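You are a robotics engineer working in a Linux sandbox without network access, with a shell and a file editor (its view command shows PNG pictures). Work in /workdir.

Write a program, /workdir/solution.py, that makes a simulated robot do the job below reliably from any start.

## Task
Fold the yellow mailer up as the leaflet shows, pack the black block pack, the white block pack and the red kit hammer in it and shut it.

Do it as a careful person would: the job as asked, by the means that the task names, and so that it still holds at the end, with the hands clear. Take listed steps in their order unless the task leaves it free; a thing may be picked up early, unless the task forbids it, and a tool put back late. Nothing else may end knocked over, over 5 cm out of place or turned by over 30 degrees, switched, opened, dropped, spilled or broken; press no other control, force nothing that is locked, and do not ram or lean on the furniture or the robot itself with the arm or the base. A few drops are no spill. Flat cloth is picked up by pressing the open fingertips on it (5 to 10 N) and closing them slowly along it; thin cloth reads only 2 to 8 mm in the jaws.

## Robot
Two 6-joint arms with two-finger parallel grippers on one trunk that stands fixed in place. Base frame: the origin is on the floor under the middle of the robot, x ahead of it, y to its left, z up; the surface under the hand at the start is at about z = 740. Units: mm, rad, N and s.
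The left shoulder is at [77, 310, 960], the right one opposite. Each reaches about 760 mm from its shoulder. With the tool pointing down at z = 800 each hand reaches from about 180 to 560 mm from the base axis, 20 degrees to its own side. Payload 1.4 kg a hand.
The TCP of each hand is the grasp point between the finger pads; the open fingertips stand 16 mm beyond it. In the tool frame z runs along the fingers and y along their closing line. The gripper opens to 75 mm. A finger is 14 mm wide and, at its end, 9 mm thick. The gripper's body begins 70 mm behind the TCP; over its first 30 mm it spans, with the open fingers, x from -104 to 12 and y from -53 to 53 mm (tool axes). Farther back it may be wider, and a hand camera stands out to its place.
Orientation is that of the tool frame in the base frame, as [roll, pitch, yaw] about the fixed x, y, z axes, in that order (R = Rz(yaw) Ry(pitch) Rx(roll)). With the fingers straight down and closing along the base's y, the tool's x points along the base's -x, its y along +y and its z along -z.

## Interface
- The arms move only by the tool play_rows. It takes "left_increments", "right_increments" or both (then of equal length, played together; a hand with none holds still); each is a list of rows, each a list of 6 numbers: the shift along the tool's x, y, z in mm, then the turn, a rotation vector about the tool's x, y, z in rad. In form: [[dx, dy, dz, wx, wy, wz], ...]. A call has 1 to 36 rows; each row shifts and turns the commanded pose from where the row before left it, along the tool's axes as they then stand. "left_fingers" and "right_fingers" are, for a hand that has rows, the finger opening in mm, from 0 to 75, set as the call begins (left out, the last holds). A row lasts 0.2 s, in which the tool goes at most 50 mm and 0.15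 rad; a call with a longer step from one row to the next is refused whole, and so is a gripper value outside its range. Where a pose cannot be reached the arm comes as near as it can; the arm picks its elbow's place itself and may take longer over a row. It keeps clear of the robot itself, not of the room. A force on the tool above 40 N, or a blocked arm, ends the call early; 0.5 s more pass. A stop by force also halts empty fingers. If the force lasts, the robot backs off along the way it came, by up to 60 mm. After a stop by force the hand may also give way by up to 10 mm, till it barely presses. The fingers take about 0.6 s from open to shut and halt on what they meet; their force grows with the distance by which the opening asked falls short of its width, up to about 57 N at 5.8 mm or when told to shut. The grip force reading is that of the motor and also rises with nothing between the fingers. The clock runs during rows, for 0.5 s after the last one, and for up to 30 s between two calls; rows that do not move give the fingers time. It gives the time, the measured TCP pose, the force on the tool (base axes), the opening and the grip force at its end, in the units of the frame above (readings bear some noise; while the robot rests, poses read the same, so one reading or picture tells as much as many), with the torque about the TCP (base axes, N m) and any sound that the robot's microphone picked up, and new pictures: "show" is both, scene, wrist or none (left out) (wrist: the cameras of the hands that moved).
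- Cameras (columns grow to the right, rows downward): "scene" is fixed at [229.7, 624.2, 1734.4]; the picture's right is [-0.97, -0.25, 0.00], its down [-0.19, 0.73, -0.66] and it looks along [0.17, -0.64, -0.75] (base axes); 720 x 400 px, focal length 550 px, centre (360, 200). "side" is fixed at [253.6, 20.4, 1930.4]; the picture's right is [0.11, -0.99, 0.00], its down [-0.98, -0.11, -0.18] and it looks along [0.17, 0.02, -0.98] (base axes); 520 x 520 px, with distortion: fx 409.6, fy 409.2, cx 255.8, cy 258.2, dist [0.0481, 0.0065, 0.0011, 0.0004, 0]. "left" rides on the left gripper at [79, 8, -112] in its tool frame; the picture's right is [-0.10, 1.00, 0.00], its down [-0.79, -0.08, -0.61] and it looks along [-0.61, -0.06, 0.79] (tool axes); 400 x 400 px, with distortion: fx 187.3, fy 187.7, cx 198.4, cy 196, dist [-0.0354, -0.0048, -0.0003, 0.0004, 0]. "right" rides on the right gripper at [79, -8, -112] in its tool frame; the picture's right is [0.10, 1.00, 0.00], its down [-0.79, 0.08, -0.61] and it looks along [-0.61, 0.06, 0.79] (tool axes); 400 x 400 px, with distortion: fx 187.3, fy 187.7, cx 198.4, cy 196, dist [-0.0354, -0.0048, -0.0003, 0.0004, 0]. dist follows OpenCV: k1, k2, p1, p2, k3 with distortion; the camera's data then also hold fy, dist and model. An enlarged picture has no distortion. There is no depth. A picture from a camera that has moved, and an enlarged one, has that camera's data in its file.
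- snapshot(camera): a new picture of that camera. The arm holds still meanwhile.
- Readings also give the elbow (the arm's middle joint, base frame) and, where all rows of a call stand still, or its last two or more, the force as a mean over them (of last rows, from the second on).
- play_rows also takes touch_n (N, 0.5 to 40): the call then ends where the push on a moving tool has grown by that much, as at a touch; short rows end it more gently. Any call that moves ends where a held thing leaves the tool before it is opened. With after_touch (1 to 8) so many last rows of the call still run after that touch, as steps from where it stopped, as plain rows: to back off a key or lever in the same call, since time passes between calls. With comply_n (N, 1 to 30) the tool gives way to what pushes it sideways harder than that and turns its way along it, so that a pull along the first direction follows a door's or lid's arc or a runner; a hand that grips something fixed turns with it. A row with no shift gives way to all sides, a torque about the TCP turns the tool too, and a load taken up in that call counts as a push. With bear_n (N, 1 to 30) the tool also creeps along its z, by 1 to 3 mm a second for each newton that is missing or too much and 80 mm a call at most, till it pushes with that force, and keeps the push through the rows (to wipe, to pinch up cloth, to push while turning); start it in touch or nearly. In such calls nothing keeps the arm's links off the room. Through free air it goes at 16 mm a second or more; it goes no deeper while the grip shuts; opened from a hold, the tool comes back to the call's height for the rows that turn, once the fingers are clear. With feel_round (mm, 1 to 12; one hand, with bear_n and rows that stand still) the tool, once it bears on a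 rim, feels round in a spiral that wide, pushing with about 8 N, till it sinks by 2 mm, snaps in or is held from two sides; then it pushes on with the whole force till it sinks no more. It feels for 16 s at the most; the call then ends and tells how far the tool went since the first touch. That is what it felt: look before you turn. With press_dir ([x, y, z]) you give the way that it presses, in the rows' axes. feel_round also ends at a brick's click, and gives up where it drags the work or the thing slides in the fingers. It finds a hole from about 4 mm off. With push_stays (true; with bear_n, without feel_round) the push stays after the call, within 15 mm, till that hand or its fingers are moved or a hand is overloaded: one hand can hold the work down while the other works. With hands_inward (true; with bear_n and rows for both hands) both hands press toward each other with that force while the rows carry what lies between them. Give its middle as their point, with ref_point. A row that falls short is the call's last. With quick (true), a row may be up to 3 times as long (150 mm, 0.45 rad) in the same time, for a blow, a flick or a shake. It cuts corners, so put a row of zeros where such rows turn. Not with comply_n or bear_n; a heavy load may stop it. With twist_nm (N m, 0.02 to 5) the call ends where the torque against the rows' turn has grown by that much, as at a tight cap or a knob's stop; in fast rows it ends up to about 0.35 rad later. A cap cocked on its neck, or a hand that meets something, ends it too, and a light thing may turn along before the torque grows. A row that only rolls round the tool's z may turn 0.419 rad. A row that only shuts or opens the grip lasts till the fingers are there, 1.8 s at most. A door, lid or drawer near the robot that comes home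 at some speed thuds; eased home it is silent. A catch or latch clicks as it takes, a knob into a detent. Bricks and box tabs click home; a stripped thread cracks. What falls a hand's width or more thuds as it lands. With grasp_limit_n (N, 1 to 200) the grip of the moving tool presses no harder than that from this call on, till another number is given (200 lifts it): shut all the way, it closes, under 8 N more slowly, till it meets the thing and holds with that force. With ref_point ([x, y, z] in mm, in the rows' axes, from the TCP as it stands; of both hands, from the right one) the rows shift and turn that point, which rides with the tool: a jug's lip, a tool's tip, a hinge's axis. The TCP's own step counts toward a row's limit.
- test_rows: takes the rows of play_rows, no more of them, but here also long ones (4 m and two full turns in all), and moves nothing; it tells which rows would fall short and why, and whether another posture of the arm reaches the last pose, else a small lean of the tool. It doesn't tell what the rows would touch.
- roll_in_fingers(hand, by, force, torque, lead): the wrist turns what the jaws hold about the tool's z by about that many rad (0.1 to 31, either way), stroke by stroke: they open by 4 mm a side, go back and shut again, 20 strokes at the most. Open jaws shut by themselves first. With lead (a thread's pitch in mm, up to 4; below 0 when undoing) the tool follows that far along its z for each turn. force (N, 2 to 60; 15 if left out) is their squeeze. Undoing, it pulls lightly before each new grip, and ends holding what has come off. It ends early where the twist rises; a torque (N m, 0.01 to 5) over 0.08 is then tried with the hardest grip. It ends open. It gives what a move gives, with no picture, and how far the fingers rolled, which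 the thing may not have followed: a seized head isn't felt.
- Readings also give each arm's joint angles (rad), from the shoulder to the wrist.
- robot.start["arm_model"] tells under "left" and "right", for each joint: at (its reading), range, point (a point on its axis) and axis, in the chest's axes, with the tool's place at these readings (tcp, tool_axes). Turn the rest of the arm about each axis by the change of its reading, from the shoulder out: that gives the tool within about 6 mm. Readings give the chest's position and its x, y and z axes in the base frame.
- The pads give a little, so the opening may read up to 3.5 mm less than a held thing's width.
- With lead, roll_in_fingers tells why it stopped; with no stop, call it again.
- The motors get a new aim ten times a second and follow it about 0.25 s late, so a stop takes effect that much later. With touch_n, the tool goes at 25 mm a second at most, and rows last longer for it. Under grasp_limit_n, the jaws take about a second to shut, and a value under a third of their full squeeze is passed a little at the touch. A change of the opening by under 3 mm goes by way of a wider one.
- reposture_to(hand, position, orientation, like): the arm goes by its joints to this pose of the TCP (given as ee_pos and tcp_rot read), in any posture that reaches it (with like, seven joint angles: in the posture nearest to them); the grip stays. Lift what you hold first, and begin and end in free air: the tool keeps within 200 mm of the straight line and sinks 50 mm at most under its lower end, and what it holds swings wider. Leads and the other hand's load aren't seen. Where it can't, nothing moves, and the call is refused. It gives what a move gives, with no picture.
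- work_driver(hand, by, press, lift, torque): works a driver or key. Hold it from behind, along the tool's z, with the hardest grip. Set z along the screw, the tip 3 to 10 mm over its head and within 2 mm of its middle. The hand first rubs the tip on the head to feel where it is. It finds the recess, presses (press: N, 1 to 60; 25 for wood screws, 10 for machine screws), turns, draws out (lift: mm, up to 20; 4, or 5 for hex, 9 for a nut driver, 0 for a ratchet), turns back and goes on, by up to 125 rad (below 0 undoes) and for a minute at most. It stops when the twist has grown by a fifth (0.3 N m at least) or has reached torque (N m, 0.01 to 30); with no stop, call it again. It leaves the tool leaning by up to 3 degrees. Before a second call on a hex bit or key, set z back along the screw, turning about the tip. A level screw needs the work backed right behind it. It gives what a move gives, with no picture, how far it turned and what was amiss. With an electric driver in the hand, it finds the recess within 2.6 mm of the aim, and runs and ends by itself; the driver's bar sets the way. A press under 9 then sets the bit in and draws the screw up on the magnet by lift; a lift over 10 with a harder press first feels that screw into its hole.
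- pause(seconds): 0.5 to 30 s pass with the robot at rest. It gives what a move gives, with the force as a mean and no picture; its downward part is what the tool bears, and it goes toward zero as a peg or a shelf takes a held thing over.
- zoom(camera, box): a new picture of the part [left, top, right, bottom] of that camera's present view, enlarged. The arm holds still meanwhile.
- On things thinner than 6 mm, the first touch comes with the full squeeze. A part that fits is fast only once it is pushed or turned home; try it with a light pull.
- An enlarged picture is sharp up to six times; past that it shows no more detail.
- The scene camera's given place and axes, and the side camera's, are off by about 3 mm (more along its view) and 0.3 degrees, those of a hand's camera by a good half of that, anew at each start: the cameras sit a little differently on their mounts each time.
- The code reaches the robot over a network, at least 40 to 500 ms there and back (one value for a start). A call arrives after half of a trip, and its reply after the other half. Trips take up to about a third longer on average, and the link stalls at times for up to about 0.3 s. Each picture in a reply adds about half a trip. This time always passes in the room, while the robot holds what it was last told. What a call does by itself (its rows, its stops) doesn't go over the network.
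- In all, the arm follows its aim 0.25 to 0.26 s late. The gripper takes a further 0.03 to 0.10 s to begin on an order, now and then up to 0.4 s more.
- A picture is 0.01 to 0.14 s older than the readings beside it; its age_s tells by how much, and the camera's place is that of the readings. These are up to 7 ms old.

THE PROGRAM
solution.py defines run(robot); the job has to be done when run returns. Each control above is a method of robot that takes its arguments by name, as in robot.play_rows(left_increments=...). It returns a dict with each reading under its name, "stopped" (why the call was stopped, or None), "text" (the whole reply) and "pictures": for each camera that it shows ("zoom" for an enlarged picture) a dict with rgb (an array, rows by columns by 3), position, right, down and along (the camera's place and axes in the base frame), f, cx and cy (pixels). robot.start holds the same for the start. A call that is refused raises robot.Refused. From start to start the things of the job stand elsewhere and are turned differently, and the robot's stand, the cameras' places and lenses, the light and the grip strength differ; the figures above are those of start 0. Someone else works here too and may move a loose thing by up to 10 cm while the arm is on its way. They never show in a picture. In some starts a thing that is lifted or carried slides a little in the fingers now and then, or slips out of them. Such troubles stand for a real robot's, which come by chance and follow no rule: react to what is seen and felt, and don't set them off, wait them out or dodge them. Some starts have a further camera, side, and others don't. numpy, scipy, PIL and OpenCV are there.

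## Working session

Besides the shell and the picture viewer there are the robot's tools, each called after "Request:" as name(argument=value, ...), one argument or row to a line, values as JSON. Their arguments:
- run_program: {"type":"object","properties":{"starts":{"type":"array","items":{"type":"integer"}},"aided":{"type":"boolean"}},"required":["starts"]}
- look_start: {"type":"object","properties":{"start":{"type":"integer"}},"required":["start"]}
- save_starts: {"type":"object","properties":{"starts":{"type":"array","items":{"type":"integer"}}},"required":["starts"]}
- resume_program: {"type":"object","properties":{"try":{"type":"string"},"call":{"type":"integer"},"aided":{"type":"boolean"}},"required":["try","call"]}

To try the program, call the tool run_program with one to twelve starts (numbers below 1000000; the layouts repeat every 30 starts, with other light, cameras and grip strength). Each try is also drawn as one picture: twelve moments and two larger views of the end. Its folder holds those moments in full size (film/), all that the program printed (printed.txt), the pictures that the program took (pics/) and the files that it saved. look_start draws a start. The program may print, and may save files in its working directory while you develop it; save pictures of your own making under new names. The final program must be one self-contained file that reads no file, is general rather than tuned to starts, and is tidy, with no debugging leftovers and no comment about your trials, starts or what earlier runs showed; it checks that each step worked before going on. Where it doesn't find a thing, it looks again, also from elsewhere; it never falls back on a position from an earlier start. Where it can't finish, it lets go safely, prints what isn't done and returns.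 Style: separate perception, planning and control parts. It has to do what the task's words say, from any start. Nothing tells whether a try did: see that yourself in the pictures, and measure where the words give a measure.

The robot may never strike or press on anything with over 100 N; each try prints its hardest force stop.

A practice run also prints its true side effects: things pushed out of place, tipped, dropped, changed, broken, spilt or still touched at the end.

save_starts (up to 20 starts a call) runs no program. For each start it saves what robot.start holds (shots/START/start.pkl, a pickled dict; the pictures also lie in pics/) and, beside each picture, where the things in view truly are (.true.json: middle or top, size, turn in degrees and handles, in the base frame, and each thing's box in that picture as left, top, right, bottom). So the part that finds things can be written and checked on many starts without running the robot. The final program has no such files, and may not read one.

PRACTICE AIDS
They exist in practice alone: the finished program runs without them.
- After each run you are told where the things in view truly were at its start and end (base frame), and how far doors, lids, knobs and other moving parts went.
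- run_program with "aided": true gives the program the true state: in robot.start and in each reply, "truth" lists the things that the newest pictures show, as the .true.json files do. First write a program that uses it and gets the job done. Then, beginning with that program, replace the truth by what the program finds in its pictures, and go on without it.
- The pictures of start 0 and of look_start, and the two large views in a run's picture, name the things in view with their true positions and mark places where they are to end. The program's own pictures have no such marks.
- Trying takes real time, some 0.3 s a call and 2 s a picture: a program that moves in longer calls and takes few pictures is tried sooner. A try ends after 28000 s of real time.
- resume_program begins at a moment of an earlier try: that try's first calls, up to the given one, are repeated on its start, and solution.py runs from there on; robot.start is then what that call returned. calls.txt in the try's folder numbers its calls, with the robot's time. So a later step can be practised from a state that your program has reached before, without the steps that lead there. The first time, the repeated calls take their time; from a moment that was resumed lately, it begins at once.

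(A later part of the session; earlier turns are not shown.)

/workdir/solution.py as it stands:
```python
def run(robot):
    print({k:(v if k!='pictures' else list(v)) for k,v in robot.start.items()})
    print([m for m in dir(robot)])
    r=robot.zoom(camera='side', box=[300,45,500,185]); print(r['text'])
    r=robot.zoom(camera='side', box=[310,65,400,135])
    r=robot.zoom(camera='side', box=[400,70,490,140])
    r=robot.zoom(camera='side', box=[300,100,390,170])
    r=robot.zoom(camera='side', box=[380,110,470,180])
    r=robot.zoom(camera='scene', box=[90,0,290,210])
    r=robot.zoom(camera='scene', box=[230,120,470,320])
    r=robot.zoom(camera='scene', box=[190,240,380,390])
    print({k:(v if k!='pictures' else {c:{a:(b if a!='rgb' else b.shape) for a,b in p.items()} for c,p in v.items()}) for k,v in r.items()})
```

View /workdir/runs/002_start0/pics/001_zoom.png

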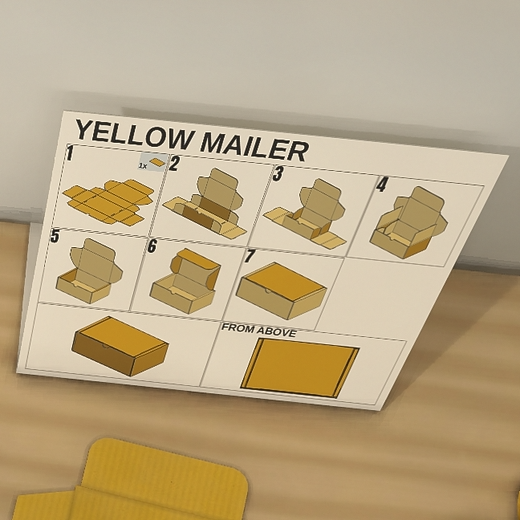

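View /workdir/runs/002_start0/pics/002_zoom.png

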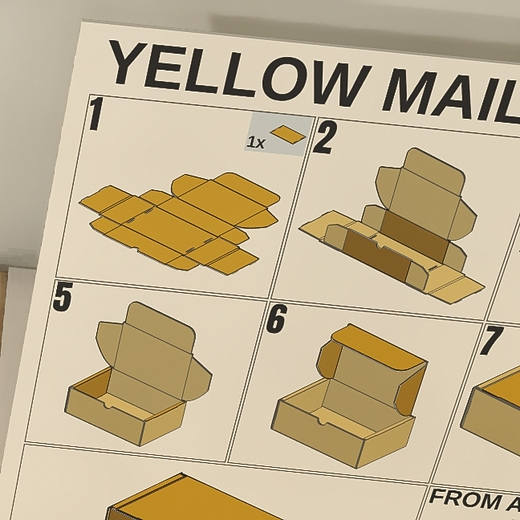

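View /workdir/runs/002_start0/pics/003_zoom.png

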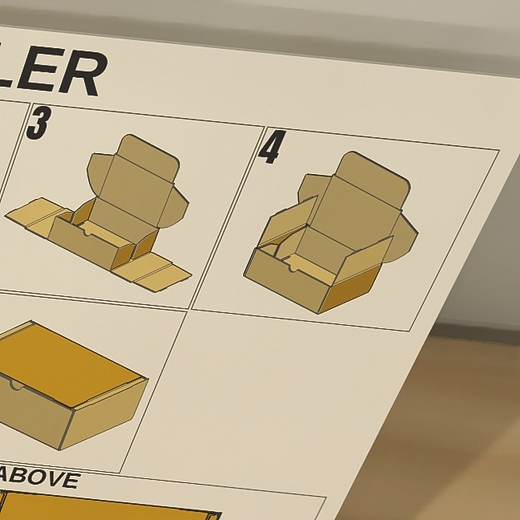

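View /workdir/runs/002_start0/pics/004_zoom.png

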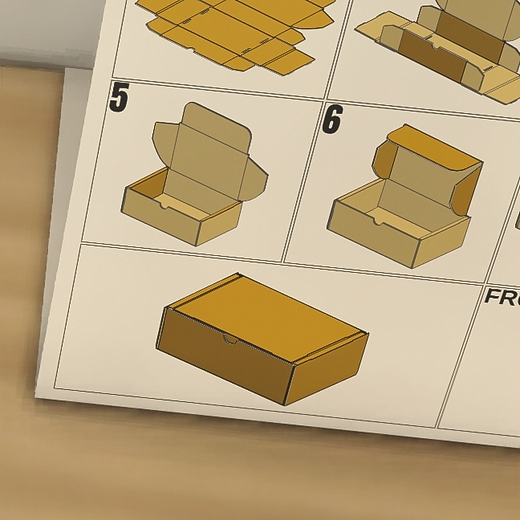

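View /workdir/runs/002_start0/pics/005_zoom.png

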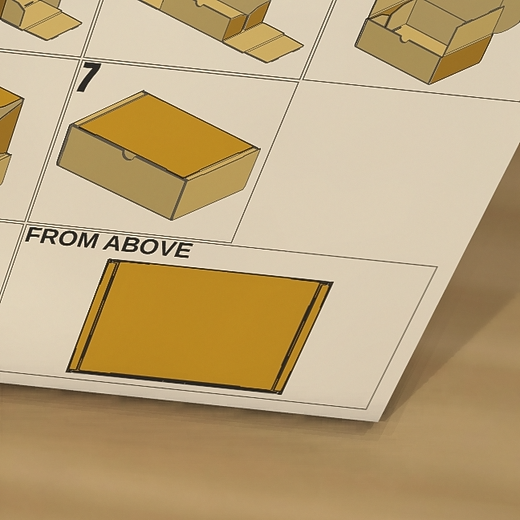

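View /workdir/runs/002_start0/pics/007_zoom.png

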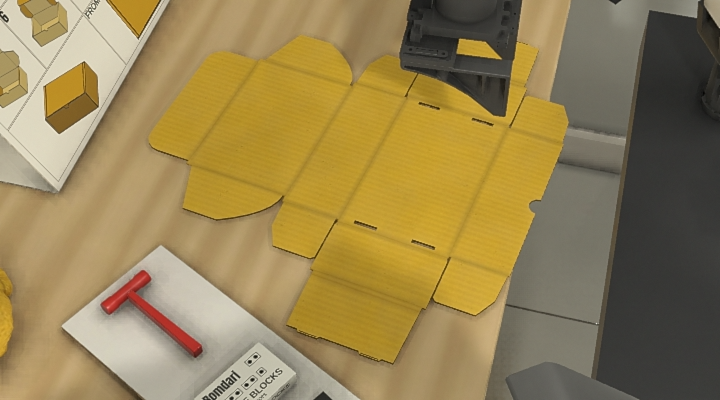

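View /workdir/runs/002_start0/pics/008_zoom.png

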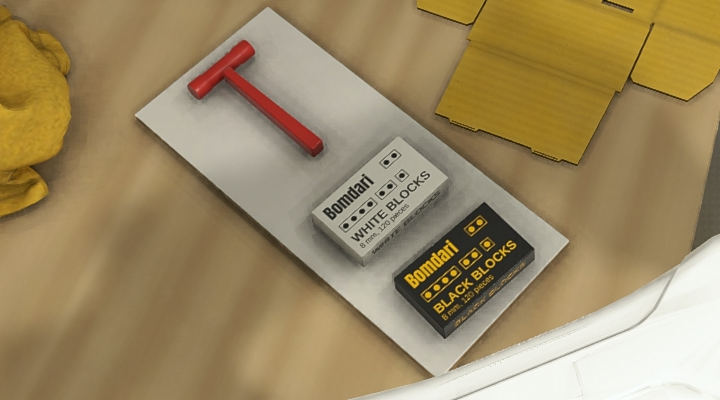

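```bash
cd /workdir; cat > /tmp/a.py <<'E'
import pickle,json,glob,cv2,numpy as np
ims=[];ims2=[]
for s in range(20):
    st=pickle.load(open(f'shots/{s}/start.pkl','rb'))
    print(s,list(st['pictures']),st['left_ee_pos'],st['right_ee_pos'],st['chest position'], np.round(st['pictures']['scene']['position']))
    seen={}
    for f in glob.glob(f'shots/{s}/pics/*.true.json'):
        d=json.load(open(f))
        for t in (d if isinstance(d,list) else d.get('things',d)):
            seen[t['name']]=t
    for n,t in seen.items():
        if 'mailer' in n or 'pack' in n or 'hammer' in n:
            print('    ',n,{k:v for k,v in t.items() if k not in('name','box','moves','shut_open','tilt')})
    im=st['pictures']['scene']['rgb'][:,:,::-1].copy(); cv2.putText(im,str(s),(10,30),0,1,(0,0,255),2); ims.append(im)
    im=st['pictures']['side']['rgb'][:,:,::-1].copy(); cv2.putText(im,str(s),(10,30),0,1,(0,0,255),2); ims2.append(im)
for k in range(0,20,6):
    a=(ims[k:k+6]+[ims[0]*0]*6)[:6]
    cv2.imwrite(f'pics/sc{k}.png',np.vstack([np.hstack(a[i:i+2]) for i in (0,2,4)]))
    a=(ims2[k:k+6]+[ims2[0]*0]*6)[:6]
    cv2.imwrite(f'pics/si{k}.png',np.vstack([np.hstack(a[i:i+3]) for i in (0,3)]))
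E
python3 /tmp/a.py | cut -c1-230 | head -120; cat shots/0/pics/000_scene.true.json | head -50
```

```text
0 ['scene', 'right', 'left', 'side'] [350.8, 494.1, 952.8] [299.3, -148.9, 981.9] [-0.1, -0.0, 960.0] [ 230.  624. 1734.]
     yellow mailer {'centre': [382.0, -214.0, 741.0], 'size': [216.0, 133.0, 3.0], 'yaw': -98.0, 'foot_top_z': [740.0, 743.0]}
     black block pack {'centre': [414.0, 159.0, 756.0], 'size': [88.0, 54.0, 17.0], 'yaw': -121.0, 'foot_top_z': [748.0, 765.0]}
     yellow mailer inside {'top': [386.0, -214.0, 743.0], 'size': [172.0, 106.0], 'yaw': -98.0}
     white block pack {'centre': [490.0, 122.0, 756.0], 'size': [88.0, 54.0, 17.0], 'yaw': -118.0, 'foot_top_z': [748.0, 765.0]}
     red kit hammer {'centre': [605.0, 65.0, 756.0], 'size': [120.0, 58.0, 16.0], 'yaw': -26.0, 'foot_top_z': [747.0, 764.0]}
     yellow mailer front wall {'centre': [282.0, -200.0, 741.0], 'axis': [0.14, 0.99, 0.0], 'pivot': [317.0, -204.0, 741.0], 'now': 0.0}
     yellow mailer left front ear {'centre': [302.0, -66.0, 741.0], 'handles': [[309.0, -42.0, 741.0]], 'axis': [0.99, -0.14, 0.0], 'pivot': [295.0, -96.0, 741.0], 'now': -0.0}
     yellow mailer left outer wall {'centre': [403.0, -71.0, 741.0], 'axis': [0.99, -0.14, 0.0], 'pivot': [398.0, -107.0, 741.0], 'now': 0.0}
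1 ['scene', 'right', 'left', 'side'] [333.1, 518.8, 952.4] [313.7, -115.3, 995.5] [0.1, 0.0, 960.0] [ -64. -666. 1424.]
     yellow mailer {'centre': [374.0, -225.0, 741.0], 'size': [216.0, 133.0, 3.0], 'yaw': -93.0, 'foot_top_z': [740.0, 743.0]}
     black block pack {'centre': [582.0, 260.0, 756.0], 'size': [88.0, 54.0, 17.0], 'yaw': 118.0, 'foot_top_z': [748.0, 765.0]}
     yellow mailer inside {'top': [378.0, -226.0, 743.0], 'size': [172.0, 106.0], 'yaw': -93.0}
     white block pack {'centre': [511.0, 214.0, 756.0], 'size': [88.0, 54.0, 17.0], 'yaw': 121.0, 'foot_top_z': [748.0, 765.0]}
     red kit hammer {'centre': [403.0, 144.0, 756.0], 'size': [120.0, 58.0, 16.0], 'yaw': -147.0, 'foot_top_z': [747.0, 764.0]}
     yellow mailer left front ear {'centre': [281.0, -85.0, 741.0], 'handles': [[286.0, -61.0, 741.0]], 'axis': [1.0, -0.05, 0.0], 'pivot': [277.0, -115.0, 741.0], 'now': -0.0}
     yellow mailer left outer wall {'centre': [382.0, -82.0, 741.0], 'axis': [1.0, -0.05, 0.0], 'pivot': [380.0, -117.0, 741.0], 'now': 0.0}
     yellow mailer left wall top {'centre': [384.0, -43.0, 741.0], 'axis': [1.0, -0.05, 0.0], 'pivot': [383.0, -46.0, 741.0], 'now': 0.0}
2 ['scene', 'right', 'left', 'side'] [336.7, 513.4, 952.3] [352.6, -177.3, 951.6] [0.0, 0.0, 960.0] [ 787.  726. 1603.]
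     yellow mailer {'centre': [423.0, -228.0, 741.0], 'size': [216.0, 133.0, 3.0], 'yaw': -72.0, 'foot_top_z': [740.0, 743.0]}
     black block pack {'centre': [368.0, 215.0, 756.0], 'size': [88.0, 54.0, 17.0], 'yaw': -108.0, 'foot_top_z': [748.0, 765.0]}
     yellow mailer inside {'top': [427.0, -227.0, 743.0], 'size': [172.0, 106.0], 'yaw': -72.0}
     white block pack {'centre': [450.0, 195.0, 756.0], 'size': [88.0, 54.0, 17.0], 'yaw': -105.0, 'foot_top_z': [748.0, 765.0]}
     red kit hammer {'centre': [575.0, 166.0, 756.0], 'size': [120.0, 58.0, 16.0], 'yaw': -13.0, 'foot_top_z': [747.0, 764.0]}
     yellow mailer left front ear {'centre': [286.0, -130.0, 741.0], 'handles': [[283.0, -106.0, 741.0]], 'axis': [0.95, 0.3, 0.0], 'pivot': [294.0, -160.0, 741.0], 'now': -0.0}
     yellow mailer front wall {'centre': [326.0, -259.0, 741.0], 'axis': [-0.3, 0.95, 0.0], 'pivot': [360.0, -249.0, 741.0], 'now': 0.0}
     yellow mailer left outer wall {'centre': [379.0, -91.0, 741.0], 'axis': [0.95, 0.3, 0.0], 'pivot': [390.0, -125.0, 741.0], 'now': 0.0}
     yellow mailer left wall top {'centre': [368.0, -54.0, 741.0], 'axis': [0.95, 0.3, 0.0], 'pivot': [369.0, -58.0, 741.0], 'now': 0.0}
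3 ['scene', 'right', 'left', 'side'] [299.5, 149.7, 1018.2] [347.8, -187.6, 951.5] [-0.1, -0.1, 959.9] [ 1.000e+00 -6.890e+02  1.476e+03]
     yellow mailer {'centre': [330.0, -202.0, 741.0], 'size': [216.0, 133.0, 3.0], 'yaw': -95.0, 'foot_top_z': [740.0, 743.0]}
     black block pack {'centre': [358.0, 154.0, 756.0], 'size': [88.0, 54.0, 17.0], 'yaw': -68.0, 'foot_top_z': [748.0, 765.0]}
     yellow mailer inside {'top': [334.0, -203.0, 743.0], 'size': [172.0, 106.0], 'yaw': -95.0}
     white block pack {'centre': [433.0, 193.0, 756.0], 'size': [88.0, 54.0, 17.0], 'yaw': -64.0, 'foot_top_z': [748.0, 765.0]}
     red kit hammer {'centre': [547.0, 252.0, 756.0], 'size': [120.0, 58.0, 16.0], 'yaw': 27.0, 'foot_top_z': [747.0, 764.0]}
     yellow mailer back wall {'centre': [432.0, -211.0, 741.0], 'axis': [-0.08, -1.0, 0.0], 'pivot': [396.0, -208.0, 741.0], 'now': -0.0}
     yellow mailer front wall {'centre': [229.0, -194.0, 741.0], 'axis': [0.08, 1.0, 0.0], 'pivot': [264.0, -197.0, 741.0], 'now': 0.0}
     yellow mailer left outer wall {'centre': [342.0, -59.0, 741.0], 'axis': [1.0, -0.08, 0.0], 'pivot': [339.0, -94.0, 741.0], 'now': 0.0}
     yellow mailer left back ear {'centre': [441.0, -76.0, 741.0], 'handles': [[439.0, -51.0, 741.0]], 'axis': [1.0, -0.08, 0.0], 'pivot': [441.0, -106.0, 741.0], 'now': 0.0}
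     yellow mailer right outer wall {'centre': [318.0, -346.0, 741.0], 'axis': [-1.0, 0.08, 0.0], 'pivot': [321.0, -310.0, 741.0], 'now': 0.0}
     yellow mailer right back ear {'centre': [420.0, -345.0, 741.0], 'handles': [[414.0, -369.0, 741.0]], 'axis': [-1.0, 0.08, 0.0], 'pivot': [424.0, -315.0, 741.0], 'now': 0.0}
     yellow mailer left front ear {'centre': [241.0, -60.0, 741.0], 'handles': [[247.0, -36.0, 741.0]], 'axis': [1.0, -0.08, 0.0], 'pivot': [236.0, -90.0, 741.0], 'now': -0.0}
     yellow mailer left wall top {'centre': [345.0, -20.0, 741.0], 'axis': [1.0, -0.08, 0.0], 'pivot': [345.0, -24.0, 741.0], 'now': 0.0}
     yellow mailer lid {'centre': [532.0, -219.0, 741.0], 'axis': [-0.08, -1.0, 0.0], 'pivot': [467.0, -214.0, 741.0], 'now': -0.0}
     yellow mailer right front ear {'centre': [219.0, -329.0, 741.0], 'handles': [[221.0, -353.0, 741.0]], 'axis': [-1.0, 0.08, 0.0], 'pivot': [219.0, -299.0, 741.0], 'now': -0.0}
     yellow mailer right wall top {'centre': [315.0, -385.0, 741.0], 'axis': [-1.0, 0.08, 0.0], 'pivot': [316.0, -381.0, 741.0], 'now': 0.0}
4 ['scene', 'right', 'left', 'side'] [272.4, 444.5, 987.8] [343.4, -196.8, 977.7] [0.1, -0.1, 960.1] [  99.  451. 1709.]
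     yellow mailer {'centre': [431.0, -262.0, 741.0], 'size': [216.0, 133.0, 3.0], 'yaw': -69.0, 'foot_top_z': [740.0, 743.0]}
     black block pack {'centre': [639.0, 212.0, 756.0], 'size': [88.0, 54.0, 17.0], 'yaw': 103.0, 'foot_top_z': [748.0, 765.0]}
     yellow mailer inside {'top': [435.0, -260.0, 743.0], 'size': [172.0, 106.0], 'yaw': -69.0}
     white block pack {'centre': [558.0, 186.0, 756.0], 'size': [88.0, 54.0, 17.0], 'yaw': 106.0, 'foot_top_z': [748.0, 765.0]}
     red kit hammer {'centre': [436.0, 147.0, 756.0], 'size': [120.0, 58.0, 16.0], 'yaw': -162.0, 'foot_top_z': [747.0, 764.0]}
     yellow mailer left front ear {'centre': [288.0, -172.0, 741.0], 'handles': [[283.0, -148.0, 741.0]], 'axis': [0.93, 0.36, 0.0], 'pivot': [297.0, -201.0, 741.0], 'now': -0.0}
     yellow mailer left outer wall {'centre': [379.0, -127.0, 741.0], 'axis': [0.93, 0.36, 0.0], 'pivot': [392.0, -161.0, 741.0], 'now': 0.0}
     yellow mailer front wall {'centre': [336.0, -298.0, 741.0], 'axis': [-0.36, 0.93, 0.0], 'pivot': [369.0, -286.0, 741.0], 'now': 0.0}
     yellow mailer left wall top {'centre': [365.0, -91.0, 741.0], 'axis': [0.93, 0.36, 0.0], 'pivot': [366.0, -94.0, 741.0], 'now': 0.0}
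     yellow mailer left inner wall {'centre': [351.0, -55.0, 741.0], 'handles': [[341.0, -30.0, 741.0]], 'axis': [0.93, 0.36, 0.0], 'pivot': [364.0, -88.0, 741.0], 'now': 0.0}
5 ['scene', 'right', 'left', 'side'] [284.8, 423.6, 997.8] [342.7, -195.9, 951.6] [0.0, -0.1, 960.1] [  66.  516. 1671.]
     yellow mailer {'centre': [451.0, -257.0, 741.0], 'size': [216.0, 133.0, 3.0], 'yaw': -115.0, 'foot_top_z': [740.0, 743.0]}
     black block pack {'centre': [628.0, 91.0, 756.0], 'size': [88.0, 54.0, 17.0], 'yaw': 88.0, 'foot_top_z': [748.0, 765.0]}
     yellow mailer inside {'top': [455.0, -258.0, 743.0], 'size': [172.0, 106.0], 'yaw': -115.0}
     white block pack {'centre': [543.0, 87.0, 756.0], 'size': [88.0, 54.0, 17.0], 'yaw': 91.0, 'foot_top_z': [748.0, 765.0]}
     red kit hammer {'centre': [415.0, 81.0, 756.0], 'size': [120.0, 58.0, 16.0], 'yaw': -177.0, 'foot_top_z': [747.0, 764.0]}
     yellow mailer front wall {'centre': [359.0, -214.0, 741.0], 'axis': [0.42, 0.91, 0.0], 'pivot': [391.0, -229.0, 741.0], 'now': 0.0}
     yellow mailer left front ear {'centre': [416.0, -92.0, 741.0], 'handles': [[430.0, -71.0, 741.0]], 'axis': [0.91, -0.42, 0.0], 'pivot': [402.0, -118.0, 741.0], 'now': -0.0}
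     yellow mailer right front ear {'centre': [303.0, -337.0, 741.0], 'handles': [[297.0, -361.0, 741.0]], 'axis': [-0.91, 0.42, 0.0], 'pivot': [314.0, -309.0, 741.0], 'now': -0.0}
     yellow mailer left outer wall {'centre': [511.0, -126.0, 741.0], 'axis': [0.91, -0.42, 0.0], 'pivot': [496.0, -158.0, 741.0], 'now': 0.0}
     yellow mailer right outer wall {'centre': [391.0, -387.0, 741.0], 'axis': [-0.91, 0.42, 0.0], 'pivot': [406.0, -355.0, 741.0], 'now': 0.0}
6 ['scene', 'right', 'left', 'side'] [372.4, 280.5, 951.8] [256.5, -90.1, 1017.6] [0.1, 0.1, 960.1] [  13. -708. 1366.]
     yellow mailer {'centre': [372.0, -120.0, 741.0], 'size': [216.0, 133.0, 3.0], 'yaw': -99.0, 'foot_top_z': [740.0, 743.0]}
     black block pack {'centre': [572.0, 366.0, 756.0], 'size': [88.0, 54.0, 17.0], 'yaw': 179.0, 'foot_top_z': [748.0, 765.0]}
     yellow mailer inside {'top': [376.0, -121.0, 743.0], 'size': [172.0, 106.0], 'yaw': -99.0}
     white block pack {'centre': [577.0, 281.0, 756.0], 'size': [88.0, 54.0, 17.0], 'yaw': -178.0, 'foot_top_z': [748.0, 765.0]}
     red kit hammer {'centre': [586.0, 153.0, 756.0], 'size': [120.0, 58.0, 16.0], 'yaw': -86.0, 'foot_top_z': [747.0, 764.0]}
     yellow mailer front wall {'centre': [271.0, -104.0, 741.0], 'axis': [0.16, 0.99, 0.0], 'pivot': [306.0, -110.0, 741.0], 'now': 0.0}
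     yellow mailer left inner wall {'centre': [407.0, 98.0, 741.0], 'handles': [[411.0, 125.0, 741.0]], 'axis': [0.99, -0.16, 0.0], 'pivot': [401.0, 64.0, 741.0], 'now': 0.0}
     yellow mailer left front ear {'centre': [294.0, 29.0, 741.0], 'handles': [[301.0, 53.0, 741.0]], 'axis': [0.99, -0.16, 0.0], 'pivot': [287.0, 0.0, 741.0], 'now': -0.0}
     yellow mailer left wall top {'centre': [401.0, 61.0, 741.0], 'axis': [0.99, -0.16, 0.0], 'pivot': [400.0, 57.0, 741.0], 'now': 0.0}
     yellow mailer right front ear {'centre': [251.0, -238.0, 741.0], 'handles': [[251.0, -262.0, 741.0]], 'axis': [-0.99, 0.16, 0.0], 'pivot': [254.0, -207.0, 741.0], 'now': -0.0}
     yellow mailer left outer wall {'centre': [395.0, 22.0, 741.0], 'axis': [0.99, -0.16, 0.0], 'pivot': [389.0, -13.0, 741.0], 'now': 0.0}
7 ['scene', 'right', 'left', 'side'] [284.7, 431.7, 991.0] [292.4, -161.1, 987.3] [-0.0, 0.1, 960.0] [ -41. -741. 1390.]
     yellow mailer {'centre': [404.0, -243.0, 741.0], 'size': [216.0, 133.0, 3.0], 'yaw': -72.0, 'foot_top_z': [740.0, 743.0]}
     black block pack {'centre': [417.0, 65.0, 756.0], 'size': [88.0, 54.0, 17.0], 'yaw': -78.0, 'foot_top_z': [748.0, 765.0]}
     yellow mailer inside {'top': [408.0, -242.0, 743.0], 'size': [172.0, 106.0], 'yaw': -72.0}
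     white block pack {'centre': [498.0, 90.0, 756.0], 'size': [88.0, 54.0, 17.0], 'yaw': -74.0, 'foot_top_z': [748.0, 765.0]}
     red kit hammer {'centre': [620.0, 128.0, 756.0], 'size': [120.0, 58.0, 16.0], 'yaw': 17.0, 'foot_top_z': [747.0, 764.0]}
     yellow mailer left front ear {'centre': [266.0, -146.0, 741.0], 'handles': [[262.0, -122.0, 741.0]], 'axis': [0.95, 0.31, 0.0], 'pivot': [274.0, -176.0, 741.0], 'now': -0.0}
     yellow mailer left outer wall {'centre': [359.0, -106.0, 741.0], 'axis': [0.95, 0.31, 0.0], 'pivot': [370.0, -140.0, 741.0], 'now': 0.0}
     yellow mailer left wall top {'centre': [347.0, -69.0, 741.0], 'axis': [0.95, 0.31, 0.0], 'pivot': [348.0, -73.0, 741.0], 'now': 0.0}
     yellow mailer front wall {'centre': [308.0, -275.0, 741.0], 'axis': [-0.31, 0.95, 0.0], 'pivot': [341.0, -264.0, 741.0], 'now': 0.0}
     yellow mailer left inner wall {'centre': [335.0, -33.0, 741.0], 'handles': [[326.0, -7.0, 741.0]], 'axis': [0.95, 0.31, 0.0], 'pivot': [346.0, -66.0, 741.0], 'now': 0.0}
8 ['scene', 'right', 'left', 'side'] [276.5, 441.4, 997.4] [285.8, -172.0, 1011.9] [0.0, -0.0, 960.1] [ 580.  827. 1461.]
     yellow mailer {'centre': [317.0, -217.0, 741.0], 'size': [216.0, 133.0, 3.0], 'yaw': -80.0, 'foot_top_z': [740.0, 743.0]}
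     black block pack {'centre': [452.0, 41.0, 756.0], 'size': [88.0, 54.0, 17.0], 'yaw': -14.0, 'foot_top_z': [748.0, 765.0]}
     yellow mailer inside {'top': [321.0, -216.0, 743.0], 'size': [172.0, 106.0], 'yaw': -80.0}
     white block pack {'centre': [465.0, 124.0, 756.0], 'size': [88.0, 54.0, 17.0], 'yaw': -11.0, 'foot_top_z': [748.0, 765.0]}
     red kit hammer {'centre': [485.0, 251.0, 756.0], 'size': [120.0, 58.0, 16.0], 'yaw': 81.0, 'foot_top_z': [747.0, 764.0]}
     yellow mailer front wall {'centre': [217.0, -234.0, 741.0], 'axis': [-0.17, 0.98, 0.0], 'pivot': [252.0, -228.0, 741.0], 'now': 0.0}
     yellow mailer left outer wall {'centre': [292.0, -75.0, 741.0], 'axis': [0.98, 0.17, 0.0], 'pivot': [298.0, -110.0, 741.0], 'now': 0.0}
     yellow mailer left front ear {'centre': [195.0, -101.0, 741.0], 'handles': [[194.0, -77.0, 741.0]], 'axis': [0.98, 0.17, 0.0], 'pivot': [198.0, -131.0, 741.0], 'now': -0.0}
9 ['scene', 'right', 'left', 'side'] [342.9, 260.1, 952.3] [325.1, -76.3, 951.5] [-0.0, -0.1, 959.8] [  19.  947. 1713.]
     yellow mailer {'centre': [363.0, -97.0, 741.0], 'size': [216.0, 133.0, 3.0], 'yaw': -62.0, 'foot_top_z': [740.0, 743.0]}
     black block pack {'centre': [292.0, 278.0, 756.0], 'size': [88.0, 54.0, 17.0], 'yaw': -103.0, 'foot_top_z': [748.0, 765.0]}
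     yellow mailer inside {'top': [366.0, -95.0, 743.0], 'size': [172.0, 106.0], 'yaw': -62.0}
     white block pack {'centre': [376.0, 266.0, 756.0], 'size': [88.0, 54.0, 17.0], 'yaw': -100.0, 'foot_top_z': [748.0, 765.0]}
     red kit hammer {'centre': [502.0, 247.0, 756.0], 'size': [120.0, 58.0, 16.0], 'yaw': -8.0, 'foot_top_z': [747.0, 764.0]}
     yellow mailer front wall {'centre': [273.0, -144.0, 741.0], 'axis': [-0.47, 0.88, 0.0], 'pivot': [304.0, -128.0, 741.0], 'now': 0.0}
     yellow mailer left outer wall {'centre': [295.0, 31.0, 741.0], 'axis': [0.88, 0.47, 0.0], 'pivot': [312.0, -1.0, 741.0], 'now': 0.0}
     yellow mailer left front ear {'centre': [210.0, -25.0, 741.0], 'handles': [[202.0, -1.0, 741.0]], 'axis': [0.88, 0.47, 0.0], 'pivot': [223.0, -52.0, 741.0], 'now': -0.0}
     yellow mailer back wall {'centre': [453.0, -49.0, 741.0], 'axis': [0.47, -0.88, 0.0], 'pivot': [421.0, -65.0, 741.0], 'now': -0.0}
     yellow mailer left wall top {'centre': [277.0, 65.0, 741.0], 'axis': [0.88, 0.47, 0.0], 'pivot': [279.0, 62.0, 741.0], 'now': 0.0}
     yellow mailer left back ear {'centre': [388.0, 70.0, 741.0], 'handles': [[373.0, 90.0, 741.0]], 'axis': [0.88, 0.47, 0.0], 'pivot': [404.0, 44.0, 741.0], 'now': 0.0}
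     yellow mailer left inner wall {'centre': [259.0, 99.0, 741.0], 'handles': [[246.0, 123.0, 741.0]], 'axis': [0.88, 0.47, 0.0], 'pivot': [275.0, 68.0, 741.0], 'now': 0.0}
     yellow mailer right outer wall {'centre': [430.0, -224.0, 741.0], 'axis': [-0.88, -0.47, 0.0], 'pivot': [414.0, -192.0, 741.0], 'now': 0.0}
     yellow mailer right front ear {'centre': [337.0, -263.0, 741.0], 'handles': [[352.0, -283.0, 741.0]], 'axis': [-0.88, -0.47, 0.0], 'pivot': [321.0, -237.0, 741.0], 'now': -0.0}
10 ['scene', 'right', 'left', 'side'] [270.3, 447.3, 988.1] [293.1, -160.8, 1007.9] [-0.0, 0.2, 960.0] [ 659.  702. 1617.]
     yellow mailer {'centre': [441.0, -199.0, 741.0], 'size': [216.0, 133.0, 3.0], 'yaw': -96.0, 'foot_top_z': [740.0, 743.0]}
     black block pack {'centre': [379.0, 136.0, 756.0], 'size': [88.0, 54.0, 17.0], 'yaw': -94.0, 'foot_top_z': [748.0, 765.0]}
     yellow mailer inside {'top': [445.0, -199.0, 743.0], 'size': [172.0, 106.0], 'yaw': -96.0}
     white block pack {'centre': [463.0, 138.0, 756.0], 'size': [88.0, 54.0, 17.0], 'yaw': -90.0, 'foot_top_z': [748.0, 765.0]}
     red kit hammer {'centre': [591.0, 141.0, 756.0], 'size': [120.0, 58.0, 16.0], 'yaw': 1.0, 'foot_top_z': [747.0, 764.0]}
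{"time_s": 0.0, "things": [{"name": "yellow mailer", "centre": [382.0, -214.0, 741.0], "size": [216.0, 133.0, 3.0], "yaw": -98.0, "tilt": 0, "foot_top_z": [740.0, 743.0], "box": [339, 168, 425, 249]}, {"name": "black block pack", "centre": [414.0, 159.0, 756.0], "size": [88.0, 54.0, 17.0], "yaw": -121.0, "tilt": 0, "foot_top_z": [748.0, 765.0], "box": [298, 316, 351, 367]}, {"name": "yellow mailer inside", "top": [386.0, -214.0, 743.0], "size": [172.0, 106.0], "yaw": -98.0}, {"name": "white block pack", "centre": [490.0, 122.0, 756.0], "size": [88.0, 54.0, 17.0], "yaw": -118.0, "tilt": 0, "foot_top_z": [748.0, 765.0], "box": [267, 291, 318, 340]}, {"name": "red kit hammer", "centre": [605.0, 65.0, 756.0], "size": [120.0, 58.0, 16.0], "yaw": -26.0, "tilt": 1, "foot_top_z": [747.0, 764.0], "box": [220, 255, 272, 299]}, {"name": "black two-by-six brick", "centre": [374.0, 441.0, 746.0], "size": [48.0, 16.0, 11.0], "yaw": -91.0, "tilt": 0, "foot_top_z": [740.0, 751.0]}, {"name": "black two-by-six brick", "centre": [324.0, 438.0, 746.0], "size": [48.0, 16.0, 11.0], "yaw": 92.0, "tilt": 0, "foot_top_z": [740.0, 751.0]}, {"name": "yellow two-by-two brick", "centre": [423.0, 453.0, 746.0], "size": [16.0, 16.0, 11.0], "yaw": 95.0, "tilt": 0, "foot_top_z": [740.0, 751.0]}, {"name": "white base plate", "centre": [380.0, 579.0, 742.0], "size": [112.0, 96.0, 5.0], "yaw": -88.0, "tilt": 0, "foot_top_z": [740.0, 745.0]}, {"name": "black two-by-four brick", "centre": [426.0, 395.0, 746.0], "size": [32.0, 16.0, 11.0], "yaw": 86.0, "tilt": 0, "foot_top_z": [740.0, 751.0]}, {"name": "yellow mailer front wall", "centre": [282.0, -200.0, 741.0], "moves": "turns", "axis": [0.14, 0.99, 0.0], "pivot": [317.0, -204.0, 741.0], "now": 0.0, "shut_open": [90.0, 0.0], "box": [395, 184, 452, 259]}, {"name":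 "black two-by-four brick", "centre": [374.0, 364.0, 746.0], "size": [32.0, 16.0, 11.0], "yaw": 88.0, "tilt": 0, "foot_top_z": [740.0, 751.0]}, {"name": "black two-by-four brick", "centre": [324.0, 362.0, 746.0], "size": [32.0, 16.0, 11.0], "yaw": -90.0, "tilt": 0, "foot_top_z": [740.0, 751.0]}, {"name": "yellow mailer left front ear", "centre": [302.0, -66.0, 741.0], "handles": [[309.0, -42.0, 741.0]], "moves": "turns", "axis": [0.99, -0.14, 0.0], "pivot": [295.0, -96.0, 741.0], "now": -0.0, "shut_open": [90.0, 0.0], "box": [386, 249, 424, 278]}, {"name": "yellow mailer left outer wall", "centre": [403.0, -71.0, 741.0], "moves": "turns", "axis": [0.99, -0.14, 0.0], "pivot": [398.0, -107.0, 741.0], "now": 0.0, "shut_open": [90.0, 0.0], "box": [325, 231, 394, 275]}, {"name": "black two-by-four brick", "centre": [420.0, 329.0, 746.0], "size": [32.0, 16.0, 11.0], "yaw": -88.0, "tilt": 0, "foot_top_z": [740.0, 751.0]}]}
```

View /workdir/pics/si0.png

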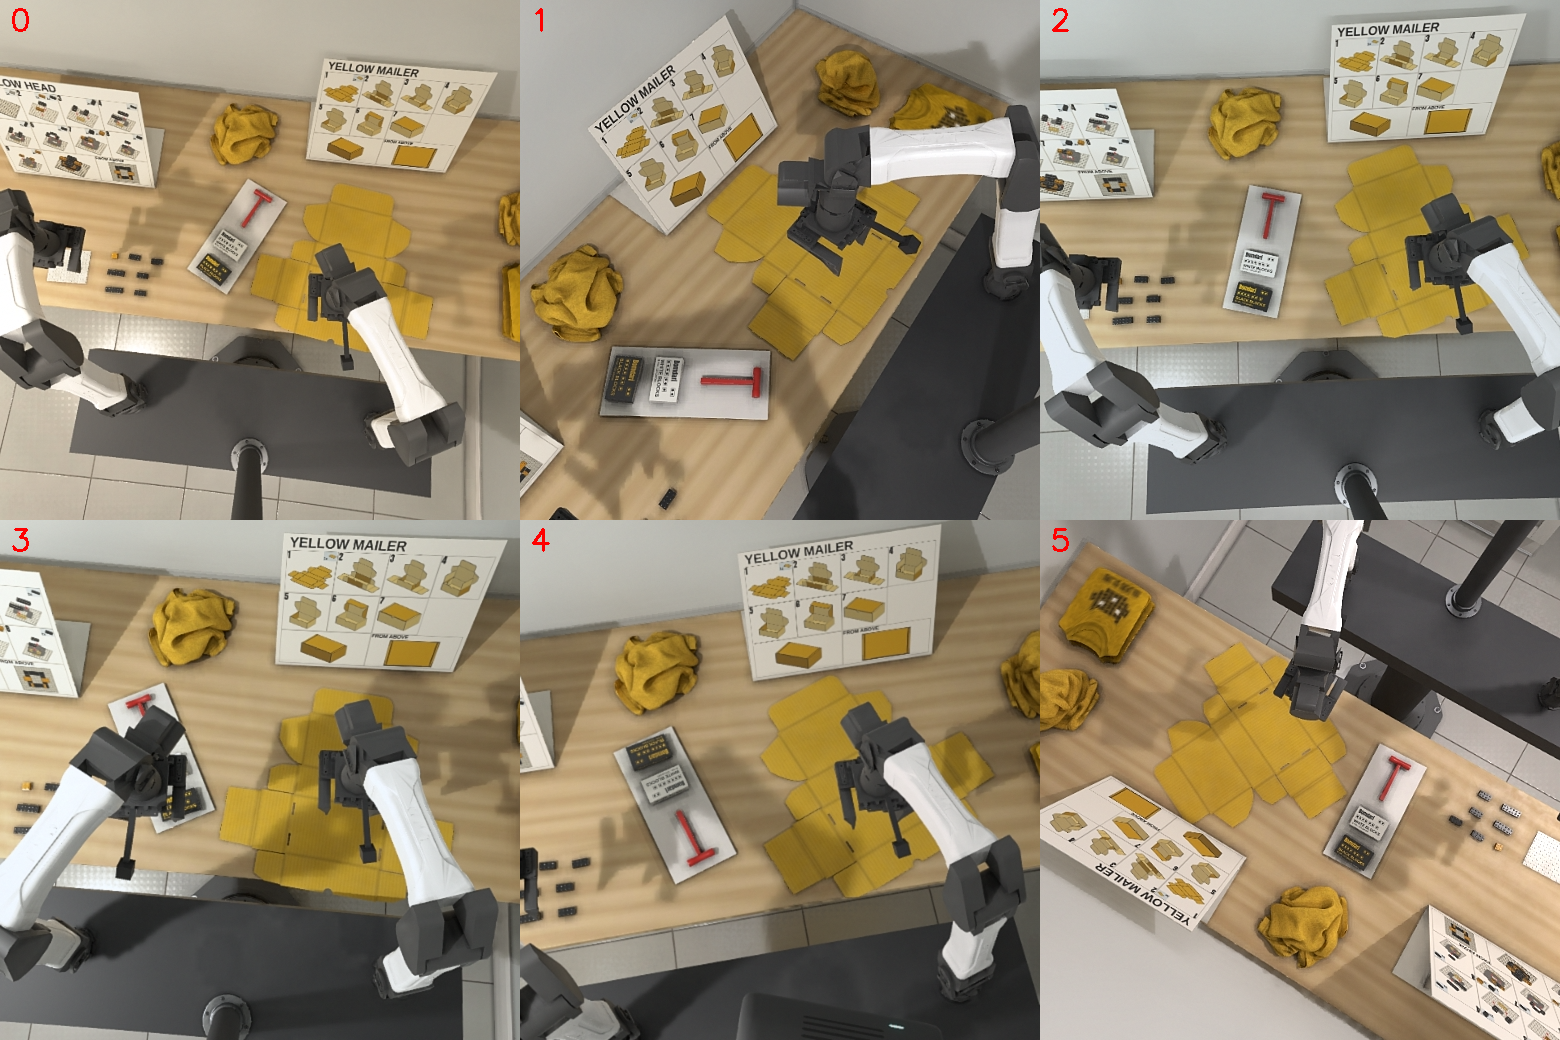

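View /workdir/pics/sc6.png

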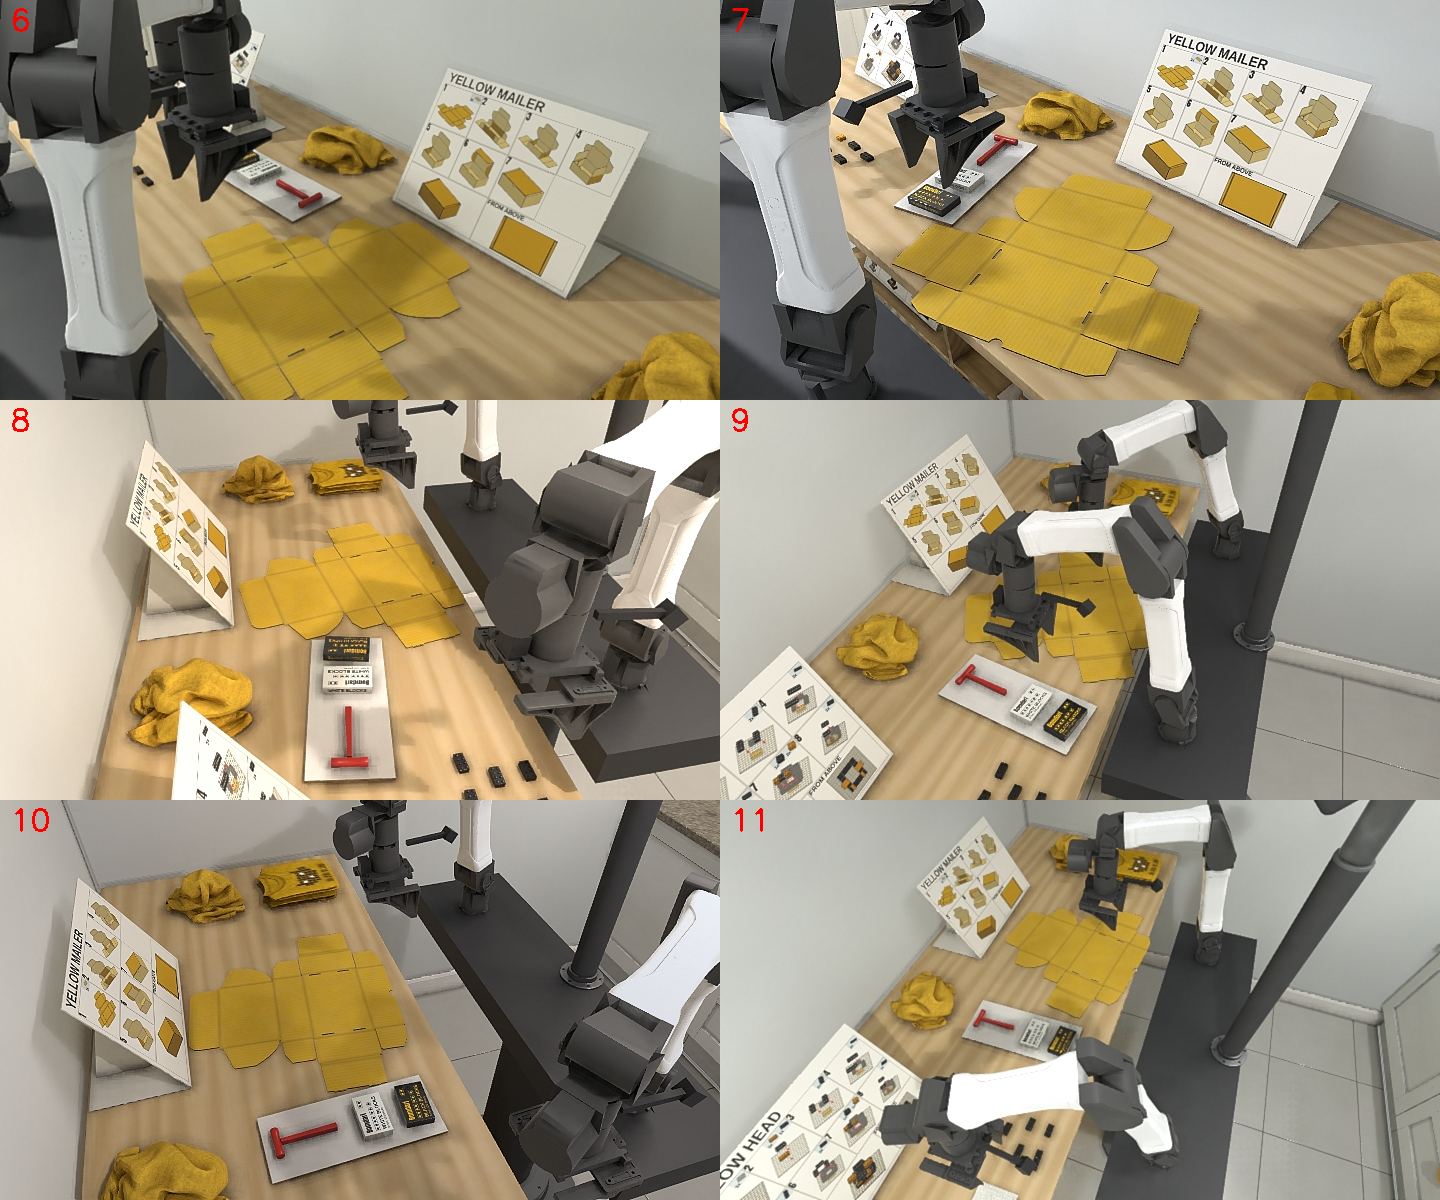

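```bash
cd /workdir; cat > /tmp/a.py <<'E'
import pickle,json,glob,cv2,numpy as np
for s in range(20):
    st=pickle.load(open(f'shots/{s}/start.pkl','rb'))
    seen={}
    for f in glob.glob(f'shots/{s}/pics/*.true.json'):
        for t in json.load(open(f))['things']:
            seen[t['name']]=t
    print(s,'side' in st['pictures'], np.round(st['pictures']['scene']['position']),round(st['pictures']['scene']['f']), np.round(st['pictures']['side']['position']), [(seen[n]['centre'][:2],seen[n]['yaw']) for n in ['yellow mailer','black block pack','white block pack','red kit hammer'] if n in seen])
E
python3 /tmp/a.py | sed 's/\.0//g'
```

```text
0 True [ 230.  624. 1734.] 550 [ 254.   20. 1930.] [([382, -214], -98), ([414, 159], -121), ([490, 122], -118), ([605, 65], -26)]
1 True [ -64. -666. 1424.] 550 [ 151.  337. 1846.] [([374, -225], -93), ([582, 260], 118), ([511, 214], 121), ([403, 144], -147)]
2 True [ 787.  726. 1603.] 550 [ 235.  110. 1900.] [([423, -228], -72), ([368, 215], -108), ([450, 195], -105), ([575, 166], -13)]
3 True [ 100e+00 -6.890e+02  1.476e+03] 550 [ 228.  -38. 1845.] [([330, -202], -95), ([358, 154], -68), ([433, 193], -64), ([547, 252], 27)]
4 True [  99.  451. 1709.] 366 [  15.   32. 2164.] [([431, -262], -69), ([639, 212], 103), ([558, 186], 106), ([436, 147], -162)]
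5 True [  66.  516. 1671.] 396 [ 663.  -63. 1919.] [([451, -257], -115), ([628, 91], 88), ([543, 87], 91), ([415, 81], -177)]
6 True [  13. -708. 1366.] 550 [ 657.  -91. 1832.] [([372, -120], -99), ([572, 366], 179), ([577, 281], -178), ([586, 153], -86)]
7 True [ -41. -741. 1390.] 550 [ 245.   91. 1892.] [([404, -243], -72), ([417, 65], -78), ([498, 90], -74), ([620, 128], 17)]
8 True [ 580.  827. 1461.] 547 [ 172.   82. 1902.] [([317, -217], -80), ([452, 41], -14), ([465, 124], -11), ([485, 251], 81)]
9 True [  19.  947. 1713.] 550 [ 238.   49. 1856.] [([363, -97], -62), ([292, 278], -103), ([376, 266], -100), ([502, 247], -8)]
10 True [ 659.  702. 1617.] 550 [  46.  354. 2157.] [([441, -199], -96), ([379, 136], -94), ([463, 138], -90), ([591, 141], 1)]
11 True [ 142.  565. 1719.] 382 [ 861.    3. 1875.] [([396, -294], -98), ([385, 68], -93), ([470, 71], -89), ([598, 76], 2)]
12 True [  -6. -570. 1700.] 530 [ 225.  106. 1962.] [([404, -240], -128), ([491, 372], -167), ([518, 292], -163), ([558, 170], -72)]
13 True [ 191. -577. 1643.] 503 [ 268.  -12. 1843.] [([380, -107], -61), ([530, 251], 83), ([445, 253], 87), ([317, 256], 178)]
14 True [ 363. -689. 1612.] 517 [ 274.   74. 1907.] [([405, -179], -104), ([580, 197], 95), ([496, 182], 98), ([370, 160], -170)]
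15 True [ 218. -722. 1618.] 527 [ 237.   31. 1916.] [([398, -217], -125), ([372, 189], -102), ([456, 179], -99), ([583, 163], -7)]
16 True [ 142. -684. 1499.] 550 [ 740.  -91. 1826.] [([385, -174], -106), ([544, 378], 158), ([520, 296], 161), ([482, 174], -107)]
17 True [ -27.  466. 1693.] 428 [ -35.   48. 2184.] [([353, -228], -80), ([583, 320], 162), ([565, 237], 166), ([537, 112], -103)]
18 True [-603. 1057. 2002.] 550 [ 203.  344. 1899.] [([353, -218], -126), ([300, 228], -104), ([384, 215], -101), ([510, 194], -9)]
19 True [ 242. -678. 1528.] 399 [ 343.  129. 1886.] [([343, -207], -74), ([531, 364], 160), ([509, 282], 163), ([476, 158], -105)]
```

```bash
mkdir -p /workdir/dev; cd /workdir; cat > dev/base0.py <<'E'
import numpy as np, time
from scipy.spatial.transform import Rotation as Rot
np.set_printoptions(precision=1,suppress=True,linewidth=200)
def pose(r,h): return np.array(r[h+'_ee_pos'],float), Rot.from_euler('xyz',r[h+'_tcp_rot']).as_matrix()
DOWN=np.diag([-1.,1,-1])
def Rz(a): return Rot.from_euler('z',a,degrees=True).as_matrix()
def Ry(a): return Rot.from_euler('y',a,degrees=True).as_matrix()
def Rx(a): return Rot.from_euler('x',a,degrees=True).as_matrix()
class M:
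    def __init__(s,robot):
        s.robot=robot; s.r=robot.start
        s.cmd={h:pose(s.r,h) for h in('left','right')}
    def rows(s,h,p,R,n):
        p0,R0=s.cmd[h]; rv=Rot.from_matrix(R0.T@R).as_rotvec(); out=[];Rc=R0
        for i in range(n):
            out.append([float(x) for x in list(Rc.T@(p-p0)/n)+list(rv/n)]); Rc=Rc@Rot.from_rotvec(rv/n).as_matrix()
        return out
    def go(s,h,p,R=None,step=30,w=None,**k):
        p=np.array(p,float); R=s.cmd[h][1] if R is None else R
        n=int(max(1,np.ceil(np.linalg.norm(p-s.cmd[h][0])/step),np.ceil(Rot.from_matrix(s.cmd[h][1].T@R).magnitude()/0.12)))
        k[h+'_increments']=s.rows(h,p,R,n)
        if w is not None:k[h+'_fingers']=w
        s.r=s.robot.play_rows(**k); s.cmd[h]=(p,R)
        q,Q=pose(s.r,h)
        print(h,'t',s.r['time'],'cmd',p,'err',q-p,'rot',np.degrees(Rot.from_matrix(Q@R.T).as_rotvec()),'F',s.r[h+'_wrist_force'],'w',s.r[h+'_width'],s.r['stopped'])
        return s.r
E
cat dev/base0.py - > solution.py <<'E'
def run(robot):
    import os; print(os.getcwd(), os.listdir('.'))
    m=M(robot)
    m.go('right',[200,-550,1000],Rz(-60)@DOWN)
    print(m.r['text'])
    for b in ([240,170,450,380],[245,175,345,275],[330,175,430,275],[245,250,345,350],[340,250,440,350]):
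        robot.zoom(camera='side',box=b)
    m.go('right',[380,-210,900],DOWN,show='both')
    print([t['name'] for t in m.r['truth']])
    robot.zoom(camera='scene',box=[330,100,470,200])
    robot.zoom(camera='right',box=[100,140,300,340])
    m.go('right',[380,-210,900],Rz(-90)@DOWN)
    robot.zoom(camera='scene',box=[310,100,450,200])
    m.go('right',[380,-210,900],Rz(-90)@DOWN,w=0)
    m.go('right',[380,-210,900],Rz(-90)@DOWN,w=0)
    robot.zoom(camera='scene',box=[310,100,450,200])
    robot.zoom(camera='right',box=[100,140,300,340])
    m.go('right',[450,-100,950],Rx(80)@DOWN)
    robot.snapshot(camera='scene')
    robot.snapshot(camera='side')
    m.go('right',[450,-100,950],Rx(80)@Rz(90)@DOWN,w=75)
    robot.snapshot(camera='scene')
    robot.snapshot(camera='side')
    for i in range(4):
        m.go('right',[450,-100,950])
E
```

```text
(no output)
```

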